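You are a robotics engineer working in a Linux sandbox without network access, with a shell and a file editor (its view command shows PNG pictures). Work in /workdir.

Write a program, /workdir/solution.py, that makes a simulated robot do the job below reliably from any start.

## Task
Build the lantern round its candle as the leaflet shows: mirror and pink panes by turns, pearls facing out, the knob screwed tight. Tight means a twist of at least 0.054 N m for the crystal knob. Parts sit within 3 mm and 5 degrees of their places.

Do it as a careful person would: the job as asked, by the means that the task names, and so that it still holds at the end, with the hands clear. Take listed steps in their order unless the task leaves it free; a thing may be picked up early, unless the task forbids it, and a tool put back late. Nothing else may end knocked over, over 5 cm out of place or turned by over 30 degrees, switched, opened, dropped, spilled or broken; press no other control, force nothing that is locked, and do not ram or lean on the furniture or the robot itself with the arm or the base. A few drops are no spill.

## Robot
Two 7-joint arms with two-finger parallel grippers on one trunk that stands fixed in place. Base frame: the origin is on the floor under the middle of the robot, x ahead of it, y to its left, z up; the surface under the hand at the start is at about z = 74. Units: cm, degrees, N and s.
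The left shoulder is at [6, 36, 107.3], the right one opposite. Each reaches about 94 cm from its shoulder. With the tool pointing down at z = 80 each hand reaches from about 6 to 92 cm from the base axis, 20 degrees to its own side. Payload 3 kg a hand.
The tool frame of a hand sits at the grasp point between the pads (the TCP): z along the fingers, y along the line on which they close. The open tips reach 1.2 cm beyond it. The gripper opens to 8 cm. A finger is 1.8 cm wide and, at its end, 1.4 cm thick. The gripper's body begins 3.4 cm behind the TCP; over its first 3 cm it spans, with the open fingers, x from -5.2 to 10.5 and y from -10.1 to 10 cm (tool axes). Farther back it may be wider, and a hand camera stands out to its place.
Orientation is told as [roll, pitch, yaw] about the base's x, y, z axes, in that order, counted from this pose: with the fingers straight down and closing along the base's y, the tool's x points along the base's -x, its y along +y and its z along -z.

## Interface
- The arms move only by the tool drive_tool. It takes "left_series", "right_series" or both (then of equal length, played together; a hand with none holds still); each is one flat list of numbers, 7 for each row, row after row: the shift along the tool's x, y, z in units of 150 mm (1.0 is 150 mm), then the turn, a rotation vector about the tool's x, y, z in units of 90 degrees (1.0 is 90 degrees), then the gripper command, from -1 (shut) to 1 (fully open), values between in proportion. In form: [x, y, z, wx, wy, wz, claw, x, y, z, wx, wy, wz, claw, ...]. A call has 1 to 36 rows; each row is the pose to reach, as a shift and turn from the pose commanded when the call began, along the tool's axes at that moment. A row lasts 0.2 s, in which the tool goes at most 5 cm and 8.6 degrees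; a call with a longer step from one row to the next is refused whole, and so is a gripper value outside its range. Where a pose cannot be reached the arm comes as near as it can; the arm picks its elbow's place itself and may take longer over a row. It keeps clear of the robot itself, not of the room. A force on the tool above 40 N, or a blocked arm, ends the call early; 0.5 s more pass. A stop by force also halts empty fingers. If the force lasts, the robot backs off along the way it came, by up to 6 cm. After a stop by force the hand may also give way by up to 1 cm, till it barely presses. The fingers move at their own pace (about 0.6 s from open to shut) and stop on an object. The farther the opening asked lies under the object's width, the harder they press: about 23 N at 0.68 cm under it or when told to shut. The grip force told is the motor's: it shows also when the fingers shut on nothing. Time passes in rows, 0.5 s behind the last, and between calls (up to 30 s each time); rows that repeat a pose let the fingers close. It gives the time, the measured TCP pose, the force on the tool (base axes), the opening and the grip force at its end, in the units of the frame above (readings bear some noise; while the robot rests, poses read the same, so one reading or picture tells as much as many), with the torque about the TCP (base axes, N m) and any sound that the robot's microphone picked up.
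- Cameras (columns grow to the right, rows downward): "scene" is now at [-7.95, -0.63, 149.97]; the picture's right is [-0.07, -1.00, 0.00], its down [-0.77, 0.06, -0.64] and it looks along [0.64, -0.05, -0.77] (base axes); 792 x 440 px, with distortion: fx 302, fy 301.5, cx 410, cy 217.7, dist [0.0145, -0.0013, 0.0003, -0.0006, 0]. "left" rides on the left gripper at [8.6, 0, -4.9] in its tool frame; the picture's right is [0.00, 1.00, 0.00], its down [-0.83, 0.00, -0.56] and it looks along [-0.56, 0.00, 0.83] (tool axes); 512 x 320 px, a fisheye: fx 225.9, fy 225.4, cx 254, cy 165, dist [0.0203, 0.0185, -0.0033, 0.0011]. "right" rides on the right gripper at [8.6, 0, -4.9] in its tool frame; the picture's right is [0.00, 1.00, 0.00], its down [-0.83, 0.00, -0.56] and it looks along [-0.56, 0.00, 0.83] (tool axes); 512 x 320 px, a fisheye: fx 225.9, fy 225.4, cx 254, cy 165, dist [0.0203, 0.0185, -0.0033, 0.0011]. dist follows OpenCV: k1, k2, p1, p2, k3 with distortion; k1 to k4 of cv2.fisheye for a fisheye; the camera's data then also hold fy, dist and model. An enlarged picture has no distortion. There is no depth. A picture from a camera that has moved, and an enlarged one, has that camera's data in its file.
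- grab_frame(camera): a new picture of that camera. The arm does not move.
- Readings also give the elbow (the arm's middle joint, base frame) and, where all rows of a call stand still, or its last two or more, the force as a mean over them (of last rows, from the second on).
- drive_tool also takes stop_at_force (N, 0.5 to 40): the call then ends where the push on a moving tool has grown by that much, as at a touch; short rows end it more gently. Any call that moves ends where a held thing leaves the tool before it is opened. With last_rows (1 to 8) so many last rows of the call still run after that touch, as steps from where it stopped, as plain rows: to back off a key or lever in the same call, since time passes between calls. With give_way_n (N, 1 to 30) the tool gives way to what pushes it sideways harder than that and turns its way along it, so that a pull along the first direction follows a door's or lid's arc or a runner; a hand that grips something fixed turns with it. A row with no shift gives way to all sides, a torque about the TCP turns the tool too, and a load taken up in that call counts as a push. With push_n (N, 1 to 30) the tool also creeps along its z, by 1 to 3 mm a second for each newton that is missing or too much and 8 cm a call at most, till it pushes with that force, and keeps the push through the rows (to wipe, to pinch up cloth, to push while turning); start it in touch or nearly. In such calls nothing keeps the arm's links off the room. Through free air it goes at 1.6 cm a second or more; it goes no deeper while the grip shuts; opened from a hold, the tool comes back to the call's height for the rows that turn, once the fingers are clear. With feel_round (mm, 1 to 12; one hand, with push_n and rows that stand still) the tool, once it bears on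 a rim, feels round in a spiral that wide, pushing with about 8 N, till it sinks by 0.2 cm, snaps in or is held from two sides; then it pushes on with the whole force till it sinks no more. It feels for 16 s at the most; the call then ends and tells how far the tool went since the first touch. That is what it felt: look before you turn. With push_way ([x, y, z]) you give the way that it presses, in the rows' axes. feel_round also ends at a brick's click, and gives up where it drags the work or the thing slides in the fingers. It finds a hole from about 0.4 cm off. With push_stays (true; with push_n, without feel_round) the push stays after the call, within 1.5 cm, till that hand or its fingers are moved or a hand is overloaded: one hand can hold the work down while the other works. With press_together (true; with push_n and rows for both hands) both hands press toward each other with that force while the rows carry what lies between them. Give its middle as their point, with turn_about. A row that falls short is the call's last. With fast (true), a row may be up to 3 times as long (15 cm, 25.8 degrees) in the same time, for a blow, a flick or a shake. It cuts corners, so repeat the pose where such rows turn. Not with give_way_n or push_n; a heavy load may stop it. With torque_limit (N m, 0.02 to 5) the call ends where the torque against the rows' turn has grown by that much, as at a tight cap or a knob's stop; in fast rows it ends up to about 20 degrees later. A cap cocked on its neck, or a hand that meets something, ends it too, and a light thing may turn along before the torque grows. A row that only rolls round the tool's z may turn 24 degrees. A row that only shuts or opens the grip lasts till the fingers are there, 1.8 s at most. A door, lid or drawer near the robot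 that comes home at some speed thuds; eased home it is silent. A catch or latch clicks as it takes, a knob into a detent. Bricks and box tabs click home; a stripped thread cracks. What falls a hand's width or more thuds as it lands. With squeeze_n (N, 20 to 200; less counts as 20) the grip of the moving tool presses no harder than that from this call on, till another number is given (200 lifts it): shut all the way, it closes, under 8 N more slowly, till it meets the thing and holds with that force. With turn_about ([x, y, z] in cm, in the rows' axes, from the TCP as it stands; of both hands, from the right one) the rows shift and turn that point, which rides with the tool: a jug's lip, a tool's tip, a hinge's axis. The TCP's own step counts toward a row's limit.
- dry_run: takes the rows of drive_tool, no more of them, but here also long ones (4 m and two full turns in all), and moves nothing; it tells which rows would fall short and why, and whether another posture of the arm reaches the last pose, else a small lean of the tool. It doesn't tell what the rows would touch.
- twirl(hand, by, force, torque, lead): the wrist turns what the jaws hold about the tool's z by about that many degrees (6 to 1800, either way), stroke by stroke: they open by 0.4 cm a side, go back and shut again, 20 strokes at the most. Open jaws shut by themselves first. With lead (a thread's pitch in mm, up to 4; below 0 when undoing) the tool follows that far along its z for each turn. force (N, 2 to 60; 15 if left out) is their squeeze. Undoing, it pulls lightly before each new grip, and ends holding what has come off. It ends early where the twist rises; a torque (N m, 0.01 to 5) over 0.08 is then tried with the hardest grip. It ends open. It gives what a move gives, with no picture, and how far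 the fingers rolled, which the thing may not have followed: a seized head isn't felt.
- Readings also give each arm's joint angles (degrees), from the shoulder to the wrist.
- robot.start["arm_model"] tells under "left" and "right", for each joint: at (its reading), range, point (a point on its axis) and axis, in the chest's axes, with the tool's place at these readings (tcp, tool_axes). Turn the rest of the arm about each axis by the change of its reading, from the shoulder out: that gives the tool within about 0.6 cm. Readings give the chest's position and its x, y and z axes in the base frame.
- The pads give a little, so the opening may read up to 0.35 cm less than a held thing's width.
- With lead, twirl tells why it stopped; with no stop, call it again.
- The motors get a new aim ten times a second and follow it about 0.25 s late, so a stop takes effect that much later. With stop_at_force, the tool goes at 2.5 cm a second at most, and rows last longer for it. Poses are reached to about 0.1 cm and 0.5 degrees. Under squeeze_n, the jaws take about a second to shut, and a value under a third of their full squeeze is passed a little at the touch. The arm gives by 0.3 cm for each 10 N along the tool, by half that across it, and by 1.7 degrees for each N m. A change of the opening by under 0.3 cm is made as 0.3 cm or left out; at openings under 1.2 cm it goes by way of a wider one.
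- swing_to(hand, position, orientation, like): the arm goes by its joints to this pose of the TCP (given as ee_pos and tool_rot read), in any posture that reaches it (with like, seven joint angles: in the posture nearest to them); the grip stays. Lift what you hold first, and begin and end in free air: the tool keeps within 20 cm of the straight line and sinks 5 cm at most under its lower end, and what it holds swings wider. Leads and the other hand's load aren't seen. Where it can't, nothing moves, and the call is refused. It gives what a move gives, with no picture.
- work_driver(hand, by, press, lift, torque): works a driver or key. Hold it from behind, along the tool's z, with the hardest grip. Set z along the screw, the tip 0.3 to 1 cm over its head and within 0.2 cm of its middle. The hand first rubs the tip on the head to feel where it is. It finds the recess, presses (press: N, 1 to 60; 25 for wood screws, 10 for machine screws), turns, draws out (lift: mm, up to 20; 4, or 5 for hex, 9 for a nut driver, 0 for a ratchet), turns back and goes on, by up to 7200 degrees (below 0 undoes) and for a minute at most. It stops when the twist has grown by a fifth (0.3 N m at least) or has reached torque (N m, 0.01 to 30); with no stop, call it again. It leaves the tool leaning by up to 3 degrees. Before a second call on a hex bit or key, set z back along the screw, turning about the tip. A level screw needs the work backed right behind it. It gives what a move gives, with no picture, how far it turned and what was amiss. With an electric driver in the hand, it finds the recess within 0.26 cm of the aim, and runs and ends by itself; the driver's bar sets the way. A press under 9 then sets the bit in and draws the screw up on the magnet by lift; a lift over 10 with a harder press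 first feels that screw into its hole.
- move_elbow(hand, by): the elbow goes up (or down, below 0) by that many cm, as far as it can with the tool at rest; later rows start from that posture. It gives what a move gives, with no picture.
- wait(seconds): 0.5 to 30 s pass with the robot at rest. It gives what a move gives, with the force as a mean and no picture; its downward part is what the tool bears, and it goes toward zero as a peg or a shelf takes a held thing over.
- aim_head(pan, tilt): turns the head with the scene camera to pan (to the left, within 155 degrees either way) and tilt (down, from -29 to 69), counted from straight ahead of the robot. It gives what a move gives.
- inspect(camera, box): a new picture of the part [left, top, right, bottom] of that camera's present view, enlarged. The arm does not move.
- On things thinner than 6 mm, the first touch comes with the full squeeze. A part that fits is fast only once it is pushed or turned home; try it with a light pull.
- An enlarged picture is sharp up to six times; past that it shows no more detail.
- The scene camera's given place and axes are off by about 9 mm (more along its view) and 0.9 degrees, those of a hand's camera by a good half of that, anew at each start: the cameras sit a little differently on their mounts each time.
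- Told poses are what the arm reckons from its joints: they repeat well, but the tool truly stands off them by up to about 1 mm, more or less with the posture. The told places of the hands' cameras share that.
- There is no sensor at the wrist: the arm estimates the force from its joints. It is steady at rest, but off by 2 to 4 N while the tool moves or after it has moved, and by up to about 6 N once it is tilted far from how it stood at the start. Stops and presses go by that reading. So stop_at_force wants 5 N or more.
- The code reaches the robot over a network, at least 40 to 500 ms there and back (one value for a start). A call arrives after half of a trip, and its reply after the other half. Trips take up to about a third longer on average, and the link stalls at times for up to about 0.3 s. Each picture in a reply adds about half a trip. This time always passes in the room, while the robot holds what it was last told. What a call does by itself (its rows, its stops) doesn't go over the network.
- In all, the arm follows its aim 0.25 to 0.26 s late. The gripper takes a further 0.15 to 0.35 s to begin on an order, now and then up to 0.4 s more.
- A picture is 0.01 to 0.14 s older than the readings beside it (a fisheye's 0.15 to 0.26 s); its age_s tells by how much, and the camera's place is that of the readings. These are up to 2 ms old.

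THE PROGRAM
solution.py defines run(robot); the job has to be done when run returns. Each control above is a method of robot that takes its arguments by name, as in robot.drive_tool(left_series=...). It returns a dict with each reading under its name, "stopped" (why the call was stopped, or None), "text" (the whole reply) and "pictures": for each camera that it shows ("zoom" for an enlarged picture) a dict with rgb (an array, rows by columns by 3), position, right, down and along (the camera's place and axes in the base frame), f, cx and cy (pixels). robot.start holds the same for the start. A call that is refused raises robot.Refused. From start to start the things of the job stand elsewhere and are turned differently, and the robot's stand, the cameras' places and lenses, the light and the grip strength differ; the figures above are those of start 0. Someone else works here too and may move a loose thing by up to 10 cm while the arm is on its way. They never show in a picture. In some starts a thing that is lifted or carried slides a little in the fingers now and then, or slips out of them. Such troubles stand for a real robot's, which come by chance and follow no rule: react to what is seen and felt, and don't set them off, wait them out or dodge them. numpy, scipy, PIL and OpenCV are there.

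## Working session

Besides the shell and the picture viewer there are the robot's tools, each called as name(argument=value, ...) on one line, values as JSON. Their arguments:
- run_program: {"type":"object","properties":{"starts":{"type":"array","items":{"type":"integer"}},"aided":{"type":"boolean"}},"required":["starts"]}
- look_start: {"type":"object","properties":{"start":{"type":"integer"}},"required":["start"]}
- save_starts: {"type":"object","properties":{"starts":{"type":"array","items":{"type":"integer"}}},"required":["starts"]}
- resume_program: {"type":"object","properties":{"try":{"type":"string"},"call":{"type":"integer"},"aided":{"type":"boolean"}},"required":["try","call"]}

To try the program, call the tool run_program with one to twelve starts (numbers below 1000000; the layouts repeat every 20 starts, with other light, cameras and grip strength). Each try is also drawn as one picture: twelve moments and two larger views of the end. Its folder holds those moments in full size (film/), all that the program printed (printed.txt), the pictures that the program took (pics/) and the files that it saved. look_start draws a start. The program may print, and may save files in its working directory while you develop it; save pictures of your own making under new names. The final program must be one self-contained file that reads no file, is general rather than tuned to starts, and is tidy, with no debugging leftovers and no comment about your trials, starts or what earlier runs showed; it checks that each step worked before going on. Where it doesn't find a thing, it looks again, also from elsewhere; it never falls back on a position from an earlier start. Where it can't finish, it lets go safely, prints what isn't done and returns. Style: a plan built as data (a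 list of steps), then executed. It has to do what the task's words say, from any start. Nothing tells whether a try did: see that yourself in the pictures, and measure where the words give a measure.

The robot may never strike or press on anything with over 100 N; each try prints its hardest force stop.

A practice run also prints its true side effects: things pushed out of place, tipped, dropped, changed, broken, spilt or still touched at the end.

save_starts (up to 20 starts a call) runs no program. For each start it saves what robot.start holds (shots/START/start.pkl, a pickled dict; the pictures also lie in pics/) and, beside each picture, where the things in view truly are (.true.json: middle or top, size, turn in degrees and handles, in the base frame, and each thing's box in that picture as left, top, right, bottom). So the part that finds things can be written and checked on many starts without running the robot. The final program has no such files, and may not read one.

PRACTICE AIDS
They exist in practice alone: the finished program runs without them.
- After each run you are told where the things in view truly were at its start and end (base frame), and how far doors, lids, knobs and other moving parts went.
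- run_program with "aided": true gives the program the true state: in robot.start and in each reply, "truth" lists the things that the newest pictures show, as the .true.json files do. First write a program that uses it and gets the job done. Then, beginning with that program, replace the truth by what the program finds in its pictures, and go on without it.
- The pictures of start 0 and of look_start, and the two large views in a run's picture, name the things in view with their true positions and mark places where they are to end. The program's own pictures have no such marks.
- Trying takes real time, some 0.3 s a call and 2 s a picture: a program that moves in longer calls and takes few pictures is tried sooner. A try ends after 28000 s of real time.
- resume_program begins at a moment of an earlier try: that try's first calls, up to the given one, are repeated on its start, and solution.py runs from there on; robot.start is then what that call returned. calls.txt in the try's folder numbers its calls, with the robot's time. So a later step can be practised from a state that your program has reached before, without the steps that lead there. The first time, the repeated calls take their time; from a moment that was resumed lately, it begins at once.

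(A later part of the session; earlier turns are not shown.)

```bash
cd /workdir && wc -l src/*.py && cat src/1_geometry.py src/2_shapes.py
```

```text
  145 src/1_geometry.py
  290 src/2_shapes.py
  317 src/3_vision.py
  183 src/4_robot.py
  717 src/5_job.py
 1652 total
"""Build the mirror lantern: candle, three mirror panes, three pink panes, roof, knob.

Parts are found by fitting edge models to enlarged pictures. One hand carries a part while the
other hand's camera checks how it hangs in the fingers and where it has to go.
Units: cm, degrees, N. Poses are 4 x 4 matrices in the base frame.
"""
from copy import copy
from dataclasses import dataclass, replace
from functools import cached_property
from itertools import product

import cv2
import numpy as np
from scipy.optimize import least_squares
from scipy.spatial.transform import Rotation

# ------------------------------------------------------------------ geometry

X, Y, Z = np.eye(3)
TAN30 = np.tan(np.pi / 6)
STAR = np.array([way / np.linalg.norm(way) for way in product((-1, 0, 1), repeat=3) if any(way)])


def shift(x=0.0, y=0.0, z=0.0):
    matrix = np.eye(4)
    matrix[:3, 3] = x, y, z
    return matrix


def turn(x=0.0, y=0.0, z=0.0):
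    """The turn by a rotation vector in degrees."""
    matrix = np.eye(4)
    matrix[:3, :3] = Rotation.from_rotvec([x, y, z], degrees=True).as_matrix()
    return matrix


def nudge(six):
    return shift(*six[:3]) @ turn(*six[3:])


def six_of(pose):
    return np.r_[pose[:3, 3], Rotation.from_matrix(pose[:3, :3]).as_rotvec(degrees=True)]


def between(first, second):
    """The second pose as seen from the first."""
    return np.linalg.solve(first, second)


def carry(pose, points):
    return np.asarray(points, float) @ pose[:3, :3].T + pose[:3, 3]


def place_of(pose):
    return pose[:3, 3].copy()


def placed(pose, place):
    moved = pose.copy()
    moved[:3, 3] = place
    return moved


def lifted(pose, height):
    return placed(pose, [*pose[:2, 3], height])


def heading(vector):
    return np.degrees(np.arctan2(vector[1], vector[0]))


def toward(angle):
    return turn(z=angle)[:3, 0]


def tilt_of(pose):
    return np.degrees(np.arccos(np.clip(pose[2, 2], -1, 1)))


def wrap(angle, period=360.0):
    return (angle + period / 2) % period - period / 2


def unit(vector):
    return vector / (np.linalg.norm(vector, axis=-1, keepdims=True) + 1e-12)


def grid(reach, cell):
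    """Offsets out to a reach along x, y and z, one to a cell."""
    steps = [np.arange(-round(side / cell), round(side / cell) + 1) * cell for side in reach]
    return np.stack(np.meshgrid(*steps), -1).reshape(-1, 3)


def apart(first, second):
    """The distance between two poses and the angle between their z axes."""
    return np.linalg.norm(place_of(first) - place_of(second)), tilt_of(between(first, second))


def span(first, second):
    """The distance between two places as seen from above."""
    return np.linalg.norm((np.asarray(first) - second)[..., :2], axis=-1)


def prism(outline, low, high):
    """A convex upright solid as rows of outward planes (normal, offset)."""
    outline = np.array(outline, float)[:, :2]
    sides = np.roll(outline, -1, 0) - outline
    normals = unit(np.c_[sides[:, 1], -sides[:, 0]])
    normals *= np.sign(((outline - outline.mean(0)) * normals).sum(1))[:, None]
    walls = np.c_[normals, np.zeros(len(outline)), (normals * outline).sum(1)]
    return np.r_[walls, [[0, 0, 1, high], [0, 0, -1, -low]]]


def block(x0, x1, y0, y1, z0, z1):
    return prism([(x0, y0), (x1, y0), (x1, y1), (x0, y1)], z0, z1)


def fill(x0, x1, y0, y1, z0, z1):
    """Points all through a box, its corners among them."""
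    sides = [np.linspace(low, high, 2 + int((high - low) / 1.2)) for low, high in ((x0, x1), (y0, y1), (z0, z1))]
    return np.stack(np.meshgrid(*sides), -1).reshape(-1, 3)


def room(pose, boxes, points):
    """How near the nearest of some points comes to some boxes in a pose's frame; below 0 inside them."""
    points, boxes = carry(np.linalg.inv(pose), points)[:, None], np.array(boxes)
    return np.maximum(boxes[:, ::2] - points, points - boxes[:, 1::2]).max(2).min(initial=np.inf)


def carry_solids(pose, solids):
    turned = [planes[:, :3] @ pose[:3, :3].T for planes in solids]
    return [np.c_[normals, planes[:, 3] + normals @ pose[:3, 3]] for normals, planes in zip(turned, solids)]


def hidden(points, eye, solids):
    """Which points have a solid between themselves and the eye."""
    found = np.zeros(len(points), bool)
    for planes in solids:
        room = planes[:, 3] - 0.03 - points @ planes[:, :3].T
        rate = (eye - points) @ planes[:, :3].T
        cut = room / np.where(np.abs(rate) < 1e-9, 1e-9, rate)
        found |= np.where(rate < 0, cut, 0).max(1) < np.where(rate >= 0, cut, 1).min(1)
    return found


# ------------------------------------------------------------------ the parts

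TABLE = 74.0            # about; the hand cameras measure it
MAT = 1.0               # thickness of the mat under candle, roof and knob
PLATE, FLOOR = 1.0, 1.2     # rim of the frame's base plate, and the level that candle and panes stand on
POST_TOP = 10.0
GROOVE = 4.8            # from the frame's axis to the middle of a pane
CANDLE_RADIUS, CANDLE_HEIGHT, FLAME_HEIGHT = 2.25, 7.15, 1.55
PANE_WIDTH, PANE_HEIGHT, PANE_THICKNESS = 4.6, 10.6, 0.32
PEARL_HEIGHTS = (-1.8, 0, 1.8)      # over the pane's middle
STAND_TOP, STAND_FLOOR = 2.6, 0.6
STAND_SLOTS = [(x, y) for y in (-6, 0, 6) for x in (-4, 4)]
SLOT_LEAN = 2.2         # how far a pane can lean in its slot
EAVE = 2.8              # the roof's frame lies at its eaves, this far over its foot
ROOF_LEVEL = 12.0       # of the eaves, on the lantern
BOSS_WIDTH, BOSS_FOOT, BOSS_TOP, STUD_TOP = 2.8, 2.2, 4.0, 4.9
BALL_RADIUS, COLLAR_RADIUS, KNOB_FOOT = 1.37, 0.88, 2.35    # the knob's frame lies in its ball
KNOB_LEAN = 80.0        # of a knob that lies on its side
# Boxes in the tool frame (from and to in x, y and z), a little larger than what they stand for.
PALM = [(-2.2, 2.2, -10.3, 10.3, -10.5, -3.3), (-5.4, 0, -1.8, 1.8, -8.2, -4.1)]
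HAND_BODY = [*PALM, (0, 10.6, -1.5, 1.5, -10, -4.4), (-8, 5, -8, 8, -30, -10.5)]      # with camera and wrist


def circle(radius, z, count):
    angles = np.linspace(0, 2 * np.pi, count, endpoint=False)
    points = np.c_[radius * np.cos(angles), radius * np.sin(angles), np.full(count, float(z))]
    return points, np.c_[-np.sin(angles), np.cos(angles), np.zeros(count)]


def drum(radius, *heights):
    return np.vstack([circle(radius, z, 8)[0] for z in heights])


def hexagon(apothem, z):
    return circle(apothem / np.cos(np.pi / 6), z, 6)[0]


def rectangle(x, y, width, depth, z):
    return np.array([(x + a * width / 2, y + b * depth / 2, z) for a, b in ((-1, -1), (1, -1), (1, 1), (-1, 1))])


class Shape:
    """A part's edges in its own frame, and the convex solids that hide some of them.

    An edge sample is a row of point, direction and contrast. Contrast is 1 where the picture
    gets brighter across the edge, -1 where it gets darker and 0 where that is not known.
    """

    def __init__(self, radius, low, high, rests=(), slack=(0, 0, 0), blur=0.035):
        self.radius, self.low, self.high, self.size = radius, low, high, max(radius, -low, high)
        self.rests = rests          # the ways in which it may stand or lie on the table
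        self.slack = slack          # how far its height, tilt and yaw may be from the nearest of those
        self.blur = blur            # how far its true edges may be from the samples
        self.thin = False           # it is known by its outline alone, which tells nothing from the side
        self.samples, self.filling = np.zeros((0, 7)), np.zeros((0, 3))
        self.solids, self.cylinders, self.balls = [], [], []

    @cached_property
    def skin(self):
        """The points that a hand has to keep clear of."""
        return np.r_[self.samples[:, :3], self.filling]

    @staticmethod
    def rows(points, directions, contrast=0):
        return np.c_[points, np.broadcast_to(directions, points.shape), np.full(len(points), contrast)]

    def line(self, start, end, count, contrast=0):
        start, end = np.array(start, float), np.array(end, float)
        points = start + (0.05 + 0.9 * (np.arange(count)[:, None] + 0.5) / count) * (end - start)
        self.samples = np.r_[self.samples, self.rows(points, unit(end - start), contrast)]

    def loop(self, corners, spacing):
        for start, end in zip(corners, np.roll(corners, -1, 0)):
            self.line(start, end, max(1, round(np.linalg.norm(end - start) / spacing)))

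    def ring(self, radius, z, count, pose=np.eye(4)):
        points, directions = circle(radius, z, count)
        self.samples = np.r_[self.samples, self.rows(carry(pose, points), directions @ pose[:3, :3].T)]

    def edges(self, eye):
        """The samples that an eye at this place sees, the outlines of round forms included."""
        if self.thin and abs(unit(eye)[1]) < 0.15:
            return self.samples[:0]
        rows = [self.samples]
        for radius, low, high, count in self.cylinders:
            spread = np.degrees(np.arccos(min(1, radius / (np.hypot(*eye[:2]) + 1e-9))))
            for side in (spread, -spread):
                foot = radius * toward(heading(eye) + side)
                rows.append(self.rows(foot + np.linspace(low, high, count)[:, None] * Z, Z))
        for centre, radius, count, cut in self.balls:
            sight = unit(eye - centre)
            across = unit(np.cross(sight, X if abs(sight[0]) < 0.9 else Y))
            axes = np.array([across, np.cross(sight, across), sight])
            ahead = radius ** 2 / np.linalg.norm(eye - centre)
            points, directions = circle(np.sqrt(radius ** 2 - ahead ** 2), ahead, count)
            outline = self.rows(centre + points @ axes, directions @ axes)
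            rows.append(outline[outline[:, :3] @ cut[:3] < cut[3]])
        rows = np.vstack(rows)
        return rows[~hidden(rows[:, :3], eye, self.solids)]


def frame_shape():
    """Six posts on a plate; each post is an inner and an outer lip with a groove between."""
    shape = Shape(6.9, 0, POST_TOP, [turn(z=yaw) for yaw in range(0, 60, 6)], (0.1, 0, 5))
    inner, outer, gap = 4.3, 5.305, 1.9
    for side in range(6):
        def at(out, along, z, side=side):
            return carry(turn(z=30 + 60 * side), (out, along, z))
        for way in (1, -1):
            for out, count, contrast in ((inner, 3, 1), (4.43, 3, -1), (5.17, 5, 1), (outer, 5, -1)):
                shape.line(at(out, way * gap, POST_TOP), at(out, way * out * TAN30, POST_TOP), count, contrast * way)
            for out, top, count in ((inner, 9.8, 8), (outer, 9.8, 8), (4.615, 9.1, 4), (4.99, 9.1, 4)):
                shape.line(at(out, way * gap, PLATE + 0.3), at(out, way * gap, top), count)
            shape.line(at(outer, way * gap, PLATE), at(outer, way * outer * TAN30, PLATE), 2)
            corners = ((inner, gap), (outer, gap), (outer, outer * TAN30), (inner, inner * TAN30))
            shape.solids.append(prism([at(out, way * along, 0) for out, along in corners], PLATE, POST_TOP))
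        shape.line(at(outer, outer * TAN30, PLATE + 0.3), at(outer, outer * TAN30, 9.8), 8)
    shape.loop(hexagon(6.0, PLATE), 0.6)
    shape.ring(2.64, 1.55, 24)
    return shape


def stand_shape():
    shape = Shape(12.0, 0, STAND_TOP, [turn(z=yaw) for yaw in range(0, 180, 4)], (0.1, 0, 4))
    shape.loop(rectangle(0, 0, 16, 18, STAND_TOP), 0.5)
    for x, y in STAND_SLOTS:
        shape.loop(rectangle(x, y, 4.72, 0.4, STAND_TOP), 0.8)
    shape.solids.append(block(-8, 8, -9, 9, 0, STAND_TOP))
    shape.filling = fill(-8, 8, -9, 9, STAND_TOP - 1, STAND_TOP)
    return shape


def candle_shape(fallen=False):
    """The candle's frame lies in the middle of its wax."""
    half = CANDLE_HEIGHT / 2
    lying = [shift(z=CANDLE_RADIUS) @ turn(z=yaw) @ turn(x=-90) for yaw in range(0, 360, 10)]
    rests = [shift(z=level) @ rest for level in (MAT, 0) for rest in (lying if fallen else [shift(z=half)])]
    shape = Shape(CANDLE_RADIUS, -half, half + FLAME_HEIGHT, rests, (0.5, 8, 8) if fallen else (0.3, 0, 0), 0.07)
    shape.ring(CANDLE_RADIUS, half - 0.03, 48)
    shape.ring(CANDLE_RADIUS - 0.01, -half, 48)
    shape.cylinders.append((CANDLE_RADIUS + 0.01, 0.3 - half, half - 0.3, 20))
    if fallen:      # the flame tells the ends apart
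        shape.cylinders.append((0.42, half + 0.35, half + 0.85, 8))
    shape.solids.append(prism(circle(CANDLE_RADIUS, 0, 16)[0], -half, half))
    return shape


def pane_shape(outline=True, mirror=False):
    """The pane's frame lies in its middle, x along its width; the pearls are on its -y face."""
    half_x, half_y, half_z = PANE_WIDTH / 2, PANE_THICKNESS / 2, PANE_HEIGHT / 2
    shape, upright = Shape(half_x, -half_z, half_z), turn(x=90)
    for y in (-half_y, half_y):
        if outline:
            shape.loop(carry(upright, rectangle(0, 0, PANE_WIDTH, PANE_HEIGHT, -y)), 0.4)
        if mirror:
            shape.loop(carry(upright, rectangle(0, 0, PANE_WIDTH - 1.2, PANE_HEIGHT - 1.2, -y)), 0.8)
    for z in PEARL_HEIGHTS:
        shape.ring(0.49, half_y, 16, shift(z=z) @ upright)
        shape.balls.append((np.array([0, -0.06, z]), 0.5, 28, np.array([0, 1, 0, -half_y - 0.03])))
        shape.solids.append(np.r_[np.c_[STAR, 0.43 + STAR @ (0, -0.06, z)], [[0, 1, 0, -half_y + 0.03]]])
    if mirror:
        shape.solids.append(block(-half_x, half_x, -half_y, half_y, -half_z, half_z))
    return shape


def fallen_pane_shape(mirror=False):
    """A pane with either face up, flat or aslant, its lower end on the table or on the stand."""
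    ways = [(0, 90), (0, 72), (0, 48), (STAND_TOP, 90), (STAND_TOP, 37), (STAND_TOP, 18)]
    rests = [shift(z=level + PANE_THICKNESS / 2 + PANE_HEIGHT / 2 * np.cos(np.radians(tilt)))
             @ turn(z=yaw) @ turn(x=-tilt) for level, tilt in ways for yaw in range(0, 180 if tilt == 90 else 360, 8)]
    shape, upright = Shape(PANE_WIDTH / 2, -PANE_HEIGHT / 2, PANE_HEIGHT / 2, rests, (0.8, 12, 5), 0.05), turn(x=90)
    for less in (0, 1.2) if mirror else (0,):
        shape.loop(carry(upright, rectangle(0, 0, PANE_WIDTH - less, PANE_HEIGHT - less, PANE_THICKNESS / 2)), 0.4)
    for z in () if mirror else PEARL_HEIGHTS:
        shape.ring(0.49, 0, 20, shift(z=z) @ upright)
    shape.thin = True
    return shape


def roof_shape():
    rests = [shift(z=EAVE + 0.6 * MAT) @ turn(z=yaw) for yaw in range(0, 60, 6)]
    shape = Shape(6.9, -EAVE, STUD_TOP, rests, (0.8, 11, 5))
    eaves, foot, top = hexagon(5.91, 0), hexagon(BOSS_WIDTH / 2, BOSS_FOOT), hexagon(BOSS_WIDTH / 2, BOSS_TOP)
    shape.loop(eaves, 0.45)
    shape.loop(foot, 0.45)
    shape.loop(top, 0.25)
    for eave, low, high in zip(eaves, foot, top):
        shape.line(eave, low, 8)
        shape.line(low, high, 4)
        shape.line(eave, eave - 2.0 * Z, 4)
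    shape.cylinders.append((0.295, BOSS_TOP + 0.1, STUD_TOP - 0.3, 4))
    slopes = unit(np.cross(np.roll(eaves, -1, 0) - eaves, foot - eaves))
    body = np.r_[prism(eaves, -2.2, BOSS_FOOT), np.c_[slopes, (slopes * eaves).sum(1)]]
    shape.solids += [body, prism(top, BOSS_FOOT, BOSS_TOP)]
    return shape


def knob_shape():
    standing = [shift(z=KNOB_FOOT), shift(z=1.3) @ turn(y=180)]
    lying = [shift(z=1.3) @ turn(z=yaw) @ turn(y=KNOB_LEAN) for yaw in range(0, 360, 15)]
    rests = [shift(z=height) @ rest for height in (MAT, 0) for rest in standing + lying]
    shape = Shape(1.6, -KNOB_FOOT, BALL_RADIUS, rests, (0.25, 0, 12), blur=0.07)
    shape.balls.append((np.zeros(3), BALL_RADIUS, 48, np.array([0, 0, -1, 1.05])))
    shape.cylinders.append((COLLAR_RADIUS, 0.1 - KNOB_FOOT, -1.3, 10))
    shape.ring(COLLAR_RADIUS - 0.01, -KNOB_FOOT, 36)
    shape.solids += [prism(circle(COLLAR_RADIUS, 0, 16)[0], -KNOB_FOOT, -1.0),
                     np.c_[STAR, np.full(len(STAR), 0.88 * BALL_RADIUS)]]
    return shape


def finger_boxes(opening):
    pieces = [(1.0, -0.05, 1.55, -0.8, 1.3), (1.1, 0.8, 2.3, -2.0, -0.5), (1.2, 1.3, 2.9, -3.4, -1.5)]
    return [(-x, x, *sorted(way * (opening / 2 + y) for y in (inner, outer)), low, high)
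            for x, inner, outer, low, high in pieces for way in (1, -1)]


SHAPES = {
    "frame": frame_shape(), "stand": stand_shape(), "candle": candle_shape(), "roof": roof_shape(),
    "knob": knob_shape(), "mirror pane": pane_shape(mirror=True), "pink pane": pane_shape(),
    "pearls": pane_shape(outline=False), "fallen candle": candle_shape(fallen=True),
    "fallen mirror pane": fallen_pane_shape(mirror=True), "fallen pink pane": fallen_pane_shape(),
}


def forms_of(name):
    """The kinds as which a thing may be found on the table."""
    return [kind for kind, shape in SHAPES.items() if kind.endswith(name) and shape.rests]


@dataclass(eq=False)
class Part:
    """A part, its pose and how well the pictures bear that pose out."""
    kind: str
    pose: np.ndarray
    doubt: tuple = (0,) * 6     # of the pose, along and about the part's level axes
    riders: tuple = ()          # the parts that sit in or on it, with poses in its own frame
    share: float = 0.0          # of its visible edge samples, those that lie on an edge in the pictures
    count: int = 0              # visible edge samples

    @property
    def shape(self):
        return SHAPES[self.kind]

    @property
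    def name(self):
        return self.kind.replace("fallen ", "")

    @property
    def place(self):
        return place_of(self.pose)

    @property
    def axes(self):
        """A level frame at the part, turned as the part is."""
        return shift(*self.place) @ turn(z=heading(self.pose[:, 0]))

    def carried(self, pose):
        return replace(self, pose=pose @ self.pose)

    def nudged(self, six):
        return self.carried(self.axes @ nudge(six) @ np.linalg.inv(self.axes))

    def cargo(self):
        return [rider.carried(self.pose) for rider in self.riders]

    def solids(self):
        return carry_solids(self.pose, self.shape.solids) + solids_of(self.cargo())

    def hull(self, margin=0.0):
        """Points on a drum round the part."""
        shape, up = self.shape, min(margin, 2)
        return carry(self.pose, drum(shape.radius + margin, shape.low - up, shape.high + up))

    def skin(self):
        return carry(self.pose, self.shape.skin)

    def loosened(self, aside, slack=None):
        """The part with the doubt of one that may have slid so far over the table."""
        up, tilt, yaw = self.shape.slack if slack is None else slack
        return replace(self, doubt=(aside, aside, up, tilt, tilt, yaw))


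def solids_of(parts):
    return [solid for part in parts for solid in part.solids()]


def with_riders(parts):
    return [each for part in parts for each in (part, *part.cargo())]
```

```bash
cd /workdir && cat src/3_vision.py
```

```text
# ------------------------------------------------------------------ vision

BINS = 12               # edge directions that the search tells apart
RIM_OVER_WOOD, RIM_OVER_BORDER = 1.05, 1.5      # a mirror's rim is so much brighter than stand and border
PEARL_EVIDENCE = 0.15   # the least search score of pearls that are there
WORK_X, WORK_Y = (24, 84), (-62, 56)        # the part of the table that the hands can work on


def camera_pose(picture):
    axes = np.array([picture["right"], picture["down"], picture["along"]]).T
    pose = shift(*picture["position"])
    pose[:3, :3] = Rotation.from_matrix(axes).as_matrix()
    return pose


class Camera:
    """A camera's lens, and how it truly sits compared with what is told."""

    def __init__(self, name, picture):
        self.name, self.lens, self.error = name, picture, np.eye(4)
        self.doubt = 1.5        # of the places that it sees, till its error has been measured

    def box(self, told, points):
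        """The part of the plain picture that shows these points."""
        lens, k = self.lens, self.lens["dist"]
        x, y, z = carry(np.linalg.inv(told @ self.error), points).T
        off = np.hypot(x, y) + 1e-9
        if lens["model"] == "fisheye":
            angle = np.arctan2(off, z)
            scale = angle * np.polyval([k[3], k[2], k[1], k[0], 1], angle ** 2) / off
        else:
            scale = np.polyval([k[1], k[0], 1], (off / z) ** 2) / z
        pixels = np.c_[lens["cx"] + lens["f"] * x * scale, lens["cy"] + lens["fy"] * y * scale]
        size = np.array(lens["rgb"].shape[1::-1])
        low = np.clip(pixels.min(0), 0, size - 24)
        return [int(edge) for edge in (*low, *np.clip(pixels.max(0), low + 24, size))]


class View:
    """An enlarged picture, with the solids that stood in the way when it was taken."""

    def __init__(self, picture, camera, screens=()):
        self.camera, self.told, self.screens = camera, camera_pose(picture), list(screens)
        self.focal, self.centre = picture["f"], np.array([picture["cx"], picture["cy"]])
        self.rgb = picture["rgb"]
        self.size = np.array(self.rgb.shape[1::-1])
        self.image = cv2.GaussianBlur(16 * np.sqrt(self.rgb.astype(np.float32) + 8), (0, 0), 0.8)
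        dx, dy = (cv2.Sobel(self.image, cv2.CV_32F, *order) / 8 for order in ((1, 0), (0, 1)))
        best = (dx * dx + dy * dy).argmax(2)[..., None]
        dx, dy = (np.take_along_axis(slope, best, 2)[..., 0] for slope in (dx, dy))
        self.steepness, self.angle = np.hypot(dx, dy), np.arctan2(dy, dx)
        self.grain = 2.5 * np.median(self.steepness) + 0.3      # slopes below this may be mere noise
        self.maps, self.fresh = {}, np.ones(self.angle.shape, np.uint8)

    @property
    def pose(self):
        return self.told @ self.camera.error

    def pixels(self, points):
        """Where points given in the camera's own frame show."""
        return self.centre + self.focal * points[..., :2] / np.maximum(points[..., 2:], 0.1)

    def scale(self, place):
        """Pixels to a centimetre at a place."""
        return self.focal / np.linalg.norm(place - place_of(self.pose))

    def colours(self, points):
        at = self.pixels(carry(np.linalg.inv(self.pose), points)).astype(np.float32)
        return cv2.remap(self.rgb, at[None, :, 0], at[None, :, 1], cv2.INTER_LINEAR)[0]

    def outline(self, shape, pose, screens=()):
        """A part's visible samples, their places in the camera's frame and their picture normals."""
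        eye, seen = place_of(self.pose), between(self.pose, pose)
        rows = shape.edges(carry(np.linalg.inv(pose), eye))
        rows = rows[~hidden(carry(pose, rows[:, :3]), eye, [*self.screens, *screens])]
        points = carry(seen, rows[:, :3])
        along = unit(self.pixels(carry(seen, rows[:, :3] + 0.01 * rows[:, 3:6])) - self.pixels(points))
        return rows, points, np.c_[-along[:, 1], along[:, 0]]

    def blot_out(self, parts):
        """Leave out from now on the edges of parts that are known, and all that shows of the frame."""
        for part in with_riders(parts):
            _, points, normals = self.outline(part.shape, part.pose)
            size = 0.3 * self.scale(part.place)
            for middle, along in zip(self.pixels(points), size * normals[:, ::-1] * (-1, 1)):
                cv2.line(self.fresh, (middle - along).astype(int), (middle + along).astype(int), 0, max(2, int(size)))
            if part.kind == "frame":
                corners = self.pixels(carry(np.linalg.inv(self.pose), part.hull())).astype(np.int32)
                cv2.fillConvexPoly(self.fresh, cv2.convexHull(corners), 0)
        return self

    def edge_maps(self, spread):
        """For each direction, the evidence of an edge within so many pixels, less the clutter there."""
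        if not self.maps:
            strength = self.fresh * np.clip((self.steepness - self.grain) / (self.steepness + 2 * self.grain), 0, 1)
            self.maps[0] = [strength * np.cos(self.angle - b * np.pi / BINS) ** 16 for b in range(BINS)]
        if spread not in self.maps:
            disc = cv2.getStructuringElement(cv2.MORPH_ELLIPSE, (2 * spread + 1,) * 2)
            maps = np.array([cv2.dilate(layer, disc) for layer in self.maps[0]])
            maps[:, [0, -1]] = maps[:, :, [0, -1]] = 0
            self.maps[spread] = maps - 0.6 * maps.mean(0)
        return self.maps[spread]

    def nearest_edges(self, pixels, normals, contrast, reach):
        """How far along its normal each sample finds an edge, and that edge's strength."""
        steps = np.arange(-reach - 1, reach + 1.01, 0.5)
        profile = 0
        for aside in (-1.5, 0, 1.5):
            start = pixels + aside * np.c_[-normals[:, 1], normals[:, 0]]
            at = (start[:, None] + steps[:, None] * normals[:, None]).astype(np.float32)
            profile += cv2.remap(self.image, at[..., 0], at[..., 1], cv2.INTER_LINEAR,
                                 borderMode=cv2.BORDER_REPLICATE) / 3
        slope, steps = profile[:, 2:] - profile[:, :-2], steps[2:-2]
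        size = np.sqrt((slope ** 2).mean(2)) * (contrast[:, None] * slope.mean(2) >= 0)
        before, here, after = size[:, :-2], size[:, 1:-1], size[:, 2:]
        merit = (here >= before) * (here > after) * np.sqrt(here) * np.exp(-(steps / reach) ** 2)
        pick = np.arange(len(pixels)), merit.argmax(1)
        fine = 0.25 * (before - after)[pick] / np.minimum((before - 2 * here + after)[pick], -1e-6)
        return steps[pick[1]] + fine, here[pick] * (merit[pick] > 0)


def search(views, shape, poses, offsets, cell, screens=(), samples=160):
    """Try each pose moved by each offset; returns (score, pose) of each pose's best offset, best first."""
    found = []
    for pose in poses:
        scores = np.zeros(len(offsets))
        for view in views:
            _, points, normals = view.outline(shape, pose, screens)
            if len(points) < 12:
                continue
            some = np.unique(np.linspace(0, len(points) - 1, samples).astype(int))
            maps = view.edge_maps(max(1, round(0.6 * cell * view.scale(place_of(pose)))))
            bins = np.round(np.arctan2(*normals[some].T[::-1]) / np.pi * BINS).astype(np.int32) % BINS
            moves = (offsets @ view.pose[:3, :3]).astype(np.float32)
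            x, y, z = (moves[:, None, k] + points[some, k].astype(np.float32) for k in range(3))
            zoom = np.float32(view.focal) / np.maximum(z, 0.1)
            column, row = (np.clip(side * zoom + np.float32(middle + 0.5), 0, size - 1).astype(np.int32)
                           for side, middle, size in zip((x, y), view.centre, view.size))
            scores += maps.take((bins * view.size[1] + row) * view.size[0] + column).mean(1) / len(views)
        found.append((scores.max(), shift(*offsets[scores.argmax()]) @ pose))
    return sorted(found, key=lambda item: -item[0])


def edge_terms(view, part, screens, reach):
    """Rows of miss, weight, tolerance and hit limit (pixels), then slopes by the part's and the camera's pose."""
    rows, points, normals = view.outline(part.shape, part.pose, screens)
    pixels = view.pixels(points)
    inside = ((pixels > 4) & (pixels < view.size - 5)).all(1)
    inside[inside] = view.fresh[tuple(pixels[inside].round().astype(int).T[::-1])]
    rows, points, normals, pixels = rows[inside], points[inside], normals[inside], pixels[inside]
    if not len(rows):
        return np.zeros((0, 16))
    scale = view.scale(part.place)
    reach = max(2, round(max(reach, 1.5 * part.shape.blur) * scale))
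    offset, strength = view.nearest_edges(pixels, normals, rows[:, 6], reach)
    pull = np.c_[normals, -(normals * points[:, :2]).sum(1) / points[:, 2]] * view.focal / points[:, 2:]
    push = pull @ between(view.pose, part.axes)[:3, :3]
    arms = carry(between(part.axes, part.pose), rows[:, :3])
    limits = np.tile([reach / 4, max(1.0, part.shape.blur * scale)], (len(rows), 1))
    return np.c_[-offset, np.minimum(strength / 6, 1) * (strength > 0.6 * view.grain), limits,
                 push, np.radians(np.cross(arms, push)), -pull, np.radians(np.cross(pull, points))]


def fit(views, parts, screens=(), reach=0.2, camera=None, camera_doubt=(0,) * 6):
    """Pull the parts' poses (and one camera's error) onto the pictures' edges, each within its doubt."""
    parts = [replace(part) for part in parts]
    doubt = np.concatenate([*(part.doubt for part in parts), camera_doubt]).astype(float)
    free, total = doubt > 0, np.zeros(len(doubt))
    stiffness = (3 / doubt[free]) ** 2
    for width in np.r_[np.geomspace(reach, 0.06, 5), 0.05, 0.05] if free.any() else [0.06]:
        others = [part.cargo() + parts[:index] + parts[index + 1:] for index, part in enumerate(parts)]
        blocks = []
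        for (index, part), view in product(enumerate(parts), views):
            terms = edge_terms(view, part, [*screens, *solids_of(others[index])], width)
            slopes = np.zeros((len(terms), len(doubt)))
            slopes[:, 6 * index:6 * index + 6] = terms[:, 4:10]
            slopes[:, -6:] = terms[:, 10:] * (view.camera is camera)
            blocks.append(np.c_[np.full(len(terms), index), terms[:, :4], slopes[:, free]])
        rows = np.vstack(blocks)
        (owner, misses, weights, tolerance, limit), slopes = rows[:, :5].T, rows[:, 5:]
        step = np.zeros(len(doubt))
        for _ in range(6):
            left = misses + slopes @ step[free]
            trust = weights / (tolerance ** 2 + left ** 2)
            step[free] = -np.linalg.solve(slopes.T @ (slopes * trust[:, None]) + np.diag(stiffness),
                                          slopes.T @ (trust * misses) + stiffness * total[free])
        total += step
        for index, part in enumerate(parts):
            part.pose = part.nudged(step[6 * index:6 * index + 6]).pose
            hits = ((np.abs(left) < limit) & (weights > 0))[owner == index]
            part.share, part.count = hits.sum() / max(12, len(hits)), len(hits)
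        if camera:
            camera.error = camera.error @ nudge(step[-6:])
    return parts


def home_in(views, part, screens=()):
    """Search the part's doubt from coarse to fine, then fit it."""
    shape, doubt = part.shape, np.add(part.doubt, max(view.camera.doubt for view in views))
    cell = max(0.1, doubt[:3].max() / 8, np.radians(doubt[3:].max()) * shape.size / 4)
    offsets, turned = np.zeros(3), np.zeros(3)
    reach, covers = doubt[:3], [*screens, *solids_of(part.cargo())]
    while True:
        for _ in range(2):
            steps = np.degrees(cell / shape.size) * np.vstack([np.zeros(3), *(k * np.eye(3) for k in (1, -1, 2, -2))])
            turns = [step for step in turned + steps if (np.abs(step) <= doubt[3:] + 1e-6).all()]
            tried = offsets + grid(reach, cell)
            tried = tried[(np.abs(tried) <= doubt[:3] + cell / 2).all(1)]
            poses = [part.nudged((0, 0, 0, *step)).pose for step in turns]
            best = search(views, shape, poses, tried @ part.axes[:3, :3].T, cell, covers)[0][1]
            offsets, turned = np.split(six_of(between(part.axes, best @ between(part.pose, part.axes))), 2)
            reach = np.full(3, 3 * cell)
        if cell <= 0.1:
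            return fit(views, [replace(part, pose=best, doubt=doubt)], screens, 0.15)[0]
        cell = max(0.1, cell / 2)
        reach = np.full(3, 4 * cell)


def fit_pair(views, anchor, part):
    """Fit two parts to one hand's pictures of each and the other hand's picture of both.

    The arms' reckonings differ a little, so the other hand's camera is first moved till it sees
    the anchor where the first one does.
    """
    anchor, seen = (home_in(some, anchor, part.solids()) for some in (views[:-1], views[-1:]))
    camera = views[-1].camera = copy(views[-1].camera)
    camera.error = between(views[-1].told, anchor.pose @ between(seen.pose, views[-1].pose))
    part = home_in(views[1:], part, anchor.solids())
    return fit(views, [anchor, part], reach=0.1, camera=camera, camera_doubt=np.repeat((0.05, 0.1), 3))


def identify(views, kind, place, screens=()):
    """The pose of a part that rests near a place on the table, in whichever way fits the pictures best."""
    shape = SHAPES[kind]
    poses = [shift(*place) @ rest for rest in shape.rests]
    found = search(views, shape, poses, grid((2, 2, 0), 0.25), 0.25)
    parts = [home_in(views, Part(kind, pose).loosened(0.6), screens) for _, pose in found[:3]]
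    return max(parts, key=lambda part: search(views, shape, [part.pose], np.zeros((1, 3)), 0.1)[0][0])


def either_face(views, pane, screens):
    """A pane as it is or turned about, whichever way its pearls suit the pictures better."""
    ways = [fit(views, [Part(pane.kind, pane.pose @ turn(z=yaw))], screens)[0] for yaw in (0, 180)]
    return max(ways, key=lambda way: way.count * (way.share - 0.5))


def shines(views, stand, pose):
    """Whether the bright top rim of a mirror pane shows at this pose."""
    def brightness(view, y, z):
        return view.colours(carry(pose, np.linspace((-2, y, z), (2, y, z), 15))).min(1) + 1.0

    wood = carry(stand.pose, np.linspace((0, -8, STAND_TOP), (0, 8, STAND_TOP), 17))
    over_wood, over_border = [], []
    for view in views:
        face = np.sign(between(pose, view.pose)[1, 3]) * PANE_THICKNESS / 2
        rim = brightness(view, 0, PANE_HEIGHT / 2)
        over_wood.append(rim / np.median(view.colours(wood).mean(1)))
        over_border.append(np.median(rim / brightness(view, face, PANE_HEIGHT / 2 - 0.32)))
    return np.median(over_wood) > RIM_OVER_WOOD and max(over_border) > RIM_OVER_BORDER


def read_slot(views, stand, slot):
    """The pane in a slot of the stand, with its pose in the stand's frame; None if the slot is empty."""
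    def standing(lean, yaw=0):
        return stand.pose @ shift(*slot, STAND_FLOOR) @ turn(x=lean) @ shift(z=PANE_HEIGHT / 2) @ turn(z=yaw)

    def pearliness(pose):
        view = min(views, key=lambda view: between(pose, view.pose)[1, 3])
        return search([view], SHAPES["pearls"], [pose], grid((0.1, 0.1, 0.1), 0.1), 0.1)[0][0]

    leans = [lean for lean in (0, SLOT_LEAN, -SLOT_LEAN) if shines(views, stand, standing(lean))]
    evidence, yaw = max((pearliness(standing(leans[0] if leans else 0, yaw)), yaw) for yaw in (0, 180))
    if leans or evidence > PEARL_EVIDENCE:
        return Part("mirror pane" if leans else "pink pane", between(stand.pose, standing(0, yaw)))
    return None


def measure_camera(views, frames, level, level_doubt):
    """From the poses at which one camera's pictures show the frame: the camera's error, the frame's
    pose, and how far the pictures disagree on it (in multiples of what the arm's reckoning explains)."""
    seen = [between(view.pose, frame.pose) for view, frame in zip(views, frames)]
    start = shift(*frames[0].place[:2], level) @ turn(z=heading(frames[0].pose[:, 0]))

    def standing(guess):
        return start @ shift(*guess[6:9]) @ turn(z=guess[9])

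    def misses(guess):
        poses = [view.told @ nudge(guess[:6]) @ pose for view, pose in zip(views, seen)]
        offsets = [six_of(between(standing(guess), pose)) / (0.05, 0.05, 0.05, 0.2, 0.2, 0.1) for pose in poses]
        return np.r_[np.ravel(offsets), guess[:6], guess[8] / level_doubt]

    best = least_squares(misses, np.zeros(10), loss="soft_l1")
    return nudge(best.x[:6]), standing(best.x), np.abs(best.fun[:-7]).max()


def scan(views, kind, middle, reach):
    """The likeliest poses (with scores) of a part that rests on the table within reach of a place."""
    shape, level = SHAPES[kind], middle[2]
    low, high = np.clip([middle[:2] - reach, middle[:2] + reach], *np.transpose([WORK_X, WORK_Y]))
    counts = np.ceil((high - low + 0.1) / (views[0].pose[2, 3] - level) * 4)
    tile, cell = (high - low) / counts, np.clip(shape.radius / 6, 0.25, 0.5)
    found = []
    for index in product(*map(np.arange, counts)):
        poses = [shift(*low + tile * np.add(index, 0.5), level) @ rest for rest in shape.rests]
        found += search(views, shape, poses, grid((*tile / 2, 0), cell), cell, samples=120)[:2]
    return found


def likeliest(found, count=3):
    """The best poses among some (score, pose) pairs that lie well apart."""
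    kept = []
    for _, pose in sorted(found, key=lambda item: -item[0]):
        if all(apart(pose, other)[0] > 2 for other in kept):
            kept.append(pose)
    return kept[:count]
```

```bash
cd /workdir && cat src/4_robot.py
```

```text
# ------------------------------------------------------------------ the robot

FINGERS_DOWN = np.diag([-1.0, 1.0, -1.0, 1.0])
WRIST_MIDDLE, WRIST_RANGE = -45.0, 164.0        # of the last joint
HAND_LENGTH, WRIST_OFFSET = 21.0, 8.8           # from the TCP back to the last joint, and on to the wrist
ARM_REACH = 72.0        # from the shoulder to the wrist
FULL_OPENING = 8.0
TOUCH = 7.0             # the force at which a feeling move stops


class Trouble(Exception):
    """A step did not work; the text tells what is amiss."""


class Blocked(Trouble):
    """Trying again is of no use while things stand as they do."""


def tool_at(place, yaw, pitch=0.0):
    """Fingers down; with a pitch above 0 they lean toward the hand's camera."""
    return shift(*place) @ turn(z=yaw) @ turn(y=pitch) @ FINGERS_DOWN


def yaw_and_lean(tool):
    """A tool's turn as a yaw, followed by a lean about a level axis."""
    rotation = tool @ FINGERS_DOWN
    yaw = np.degrees(np.arctan2(rotation[1, 0] - rotation[0, 1], rotation[0, 0] + rotation[1, 1]))
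    return yaw, six_of(turn(z=-yaw) @ rotation)[3:]


class Link:
    """The robot with its newest readings."""

    def __init__(self, robot):
        self.robot, self.readings = robot, robot.start

    def call(self, name, **arguments):
        try:
            reply = getattr(self.robot, name)(**arguments)
        except self.robot.Refused as refusal:
            raise Trouble(f"{name} was refused: {refusal}") from refusal
        if "left_ee_pos" in reply:
            self.readings = reply
        return reply


class Hand:
    def __init__(self, link, side):
        self.link, self.side = link, side
        self.sign = 1 if side == "left" else -1
        self.camera = Camera(side, link.readings["pictures"][side])
        self.mount = between(self.tool, camera_pose(self.camera.lens))
        self.shoulder = np.add(link.readings["chest position"], link.readings["arm_model"][side]["point"][0])
        self.aim, self.gap = self.tool, FULL_OPENING
        self.home = tool_at((42, self.sign * 50, TABLE + 34), 0)
        self.load = None            # the part in the fingers, with its pose in the tool frame
        self.grasp = None           # the way in which that part is held
        self.source = None          # the tool's pose when it took that part

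    def reading(self, name):
        return self.link.readings[f"{self.side}_{name}"]

    @property
    def tool(self):
        pose = shift(*self.reading("ee_pos"))
        pose[:3, :3] = Rotation.from_euler("xyz", self.reading("tool_rot"), degrees=True).as_matrix()
        return pose @ FINGERS_DOWN

    @property
    def opening(self):
        return self.reading("opening")

    def solids(self):
        return carry_solids(self.tool, [block(*box) for box in (*PALM, *finger_boxes(self.opening))])

    def skin(self):
        return carry(self.tool, np.vstack([fill(*box) for box in (*HAND_BODY, *finger_boxes(self.opening))]))

    def easy_yaw(self, place):
        """The yaw at which the wrist stands in the middle of its range."""
        return heading(np.asarray(place) - self.shoulder) + self.sign * WRIST_MIDDLE

    def strain(self, tool):
        """How far a pose turns the wrist from the middle of its range."""
        return abs(wrap(yaw_and_lean(tool)[0] - self.easy_yaw(place_of(tool))))

    def stretch(self, tool):
        """How far a pose lies beyond the arm's reach; below 0 within it."""
        x, y, z = carry(np.linalg.inv(tool), self.shoulder)
        return np.hypot(np.hypot(x, y) - WRIST_OFFSET, z + HAND_LENGTH) - ARM_REACH

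    def path(self, goal, pace):
        """Poses from the present aim to a goal, the wrist turning the way that its range allows."""
        (yaw0, lean0), (yaw1, lean1) = yaw_and_lean(self.aim), yaw_and_lean(goal)
        start, end = place_of(self.aim), place_of(goal)
        easy = self.easy_yaw(start)
        now = easy + self.sign * (self.reading("joint angles")[6] - WRIST_MIDDLE)
        yaw0 = now + wrap(yaw0 - now)
        if abs(wrap(yaw1 - yaw0)) < 10 and span(start, end) < 5:
            yaw1 = yaw0 + wrap(yaw1 - yaw0)
        else:
            yaw1 = self.easy_yaw(end) + wrap(yaw1 - self.easy_yaw(end))
        angle = abs(yaw1 - yaw0) + np.linalg.norm(lean1 - lean0)
        count = int(np.ceil(max(np.linalg.norm(end - start) / pace, angle / min(8, 4 * pace), 1)))
        return [shift(*start + share * (end - start)) @ turn(z=yaw0 + share * (yaw1 - yaw0))
                @ turn(*lean0 + share * (lean1 - lean0)) @ FINGERS_DOWN
                for share in np.arange(1, count + 1) / count]

    def series(self, poses):
        claw = 2 * self.gap / FULL_OPENING - 1
        rows = [(*six_of(between(self.aim, pose)) / (15, 15, 15, 90, 90, 90), claw) for pose in poses]
        return {f"{self.side}_series": [float(number) for row in rows for number in row]}

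    def drive(self, poses, **options):
        """Play poses as rows; returns the reply of the last call made."""
        while poses:
            count = next((k for k, pose in enumerate(poses)
                          if k == 36 or np.linalg.norm(six_of(between(self.aim, pose))[3:]) > 165), len(poses))
            reply = self.link.call("drive_tool", **self.series(poses[:count]), **options)
            self.aim, poses = poses[count - 1], poses[count:]
            miss = six_of(between(self.aim, self.tool))
            if reply["stopped"] or np.linalg.norm(miss[:3]) > 0.5 or np.linalg.norm(miss[3:]) > 1.5:
                self.aim = self.tool
            if reply["stopped"]:
                break
        return reply

    def move(self, goal, pace=4.0, rest=0, leeway=1.0):
        """Go straight to a goal through free air."""
        poses = self.path(goal, pace)
        reply = self.drive(poses + poses[-1:] * rest)
        self.aim = self.aim @ nudge(0.3 * six_of(between(self.aim, self.tool)))
        miss = six_of(between(goal, self.tool))
        if reply["stopped"] or np.linalg.norm(miss[:3]) > leeway or np.linalg.norm(miss[3:]) > 3 * leeway:
            why = reply["stopped"] or "it is out of reach"
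            raise Trouble(f"the {self.side} hand did not get to {place_of(goal).round()}: {why}")

    def feel(self, goal, enough, pace=0.5):
        """Go toward a goal till the tool is near enough or bears on something; returns how far short it is."""
        short = np.inf
        for _ in range(5):
            self.drive(self.path(goal, pace), stop_at_force=TOUCH)
            before, short = short, np.linalg.norm(place_of(goal) - place_of(self.tool))
            if short < enough or before - short < 0.1:
                break
        return short

    def travel(self, goal, height, rest=0, leeway=1.0):
        """Rise to a safe height, cross over there and come down on the goal."""
        if self.aim[2, 3] < height - 0.5:
            self.move(lifted(self.aim, height), leeway=5)
        if goal[2, 3] < height - 0.5:
            self.move(lifted(goal, height), leeway=max(leeway, 2))
        self.move(goal, rest=rest, leeway=leeway)

    def fingers(self, gap):
        """Set the opening; 0 grips as hard as the hand can."""
        self.gap = min(gap, FULL_OPENING)
        self.drive([self.aim] * 3)

    def viewpoint(self, target, distance, yaw, pitch=0.0, angle=26.0):
        """The tool pose whose camera sees a target at an angle from the fingers' direction.

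        Where that would stretch or cramp the arm, the pose leans about the target toward the shoulder or away.
        """
        sight = np.array([-np.sin(np.radians(angle)), 0, np.cos(np.radians(angle))])
        pose = tool_at(np.zeros(3), yaw, pitch) @ shift(*-place_of(self.mount) - distance * sight)
        axis = unit(np.cross(Z, self.shoulder - target))
        poses = [shift(*target) @ turn(*lean * axis) @ pose for lean in sorted(range(-24, 25, 3), key=abs)]
        return min(poses, key=lambda pose: max(0, self.stretch(pose) + 2, -42 - self.stretch(pose)))

    def look(self, points, screens):
        """An enlarged picture of some points, taken once the arm has come to rest."""
        for _ in range(5):
            before = self.tool
            self.link.call("wait", seconds=0.5)
            if np.abs(six_of(between(before, self.tool)) / np.repeat((0.025, 0.15), 3)).max() < 1:
                break
        box = self.camera.box(self.tool @ self.mount, points)
        picture = self.link.call("inspect", camera=self.side, box=box)["pictures"]["zoom"]
        return View(picture, self.camera, screens)
```

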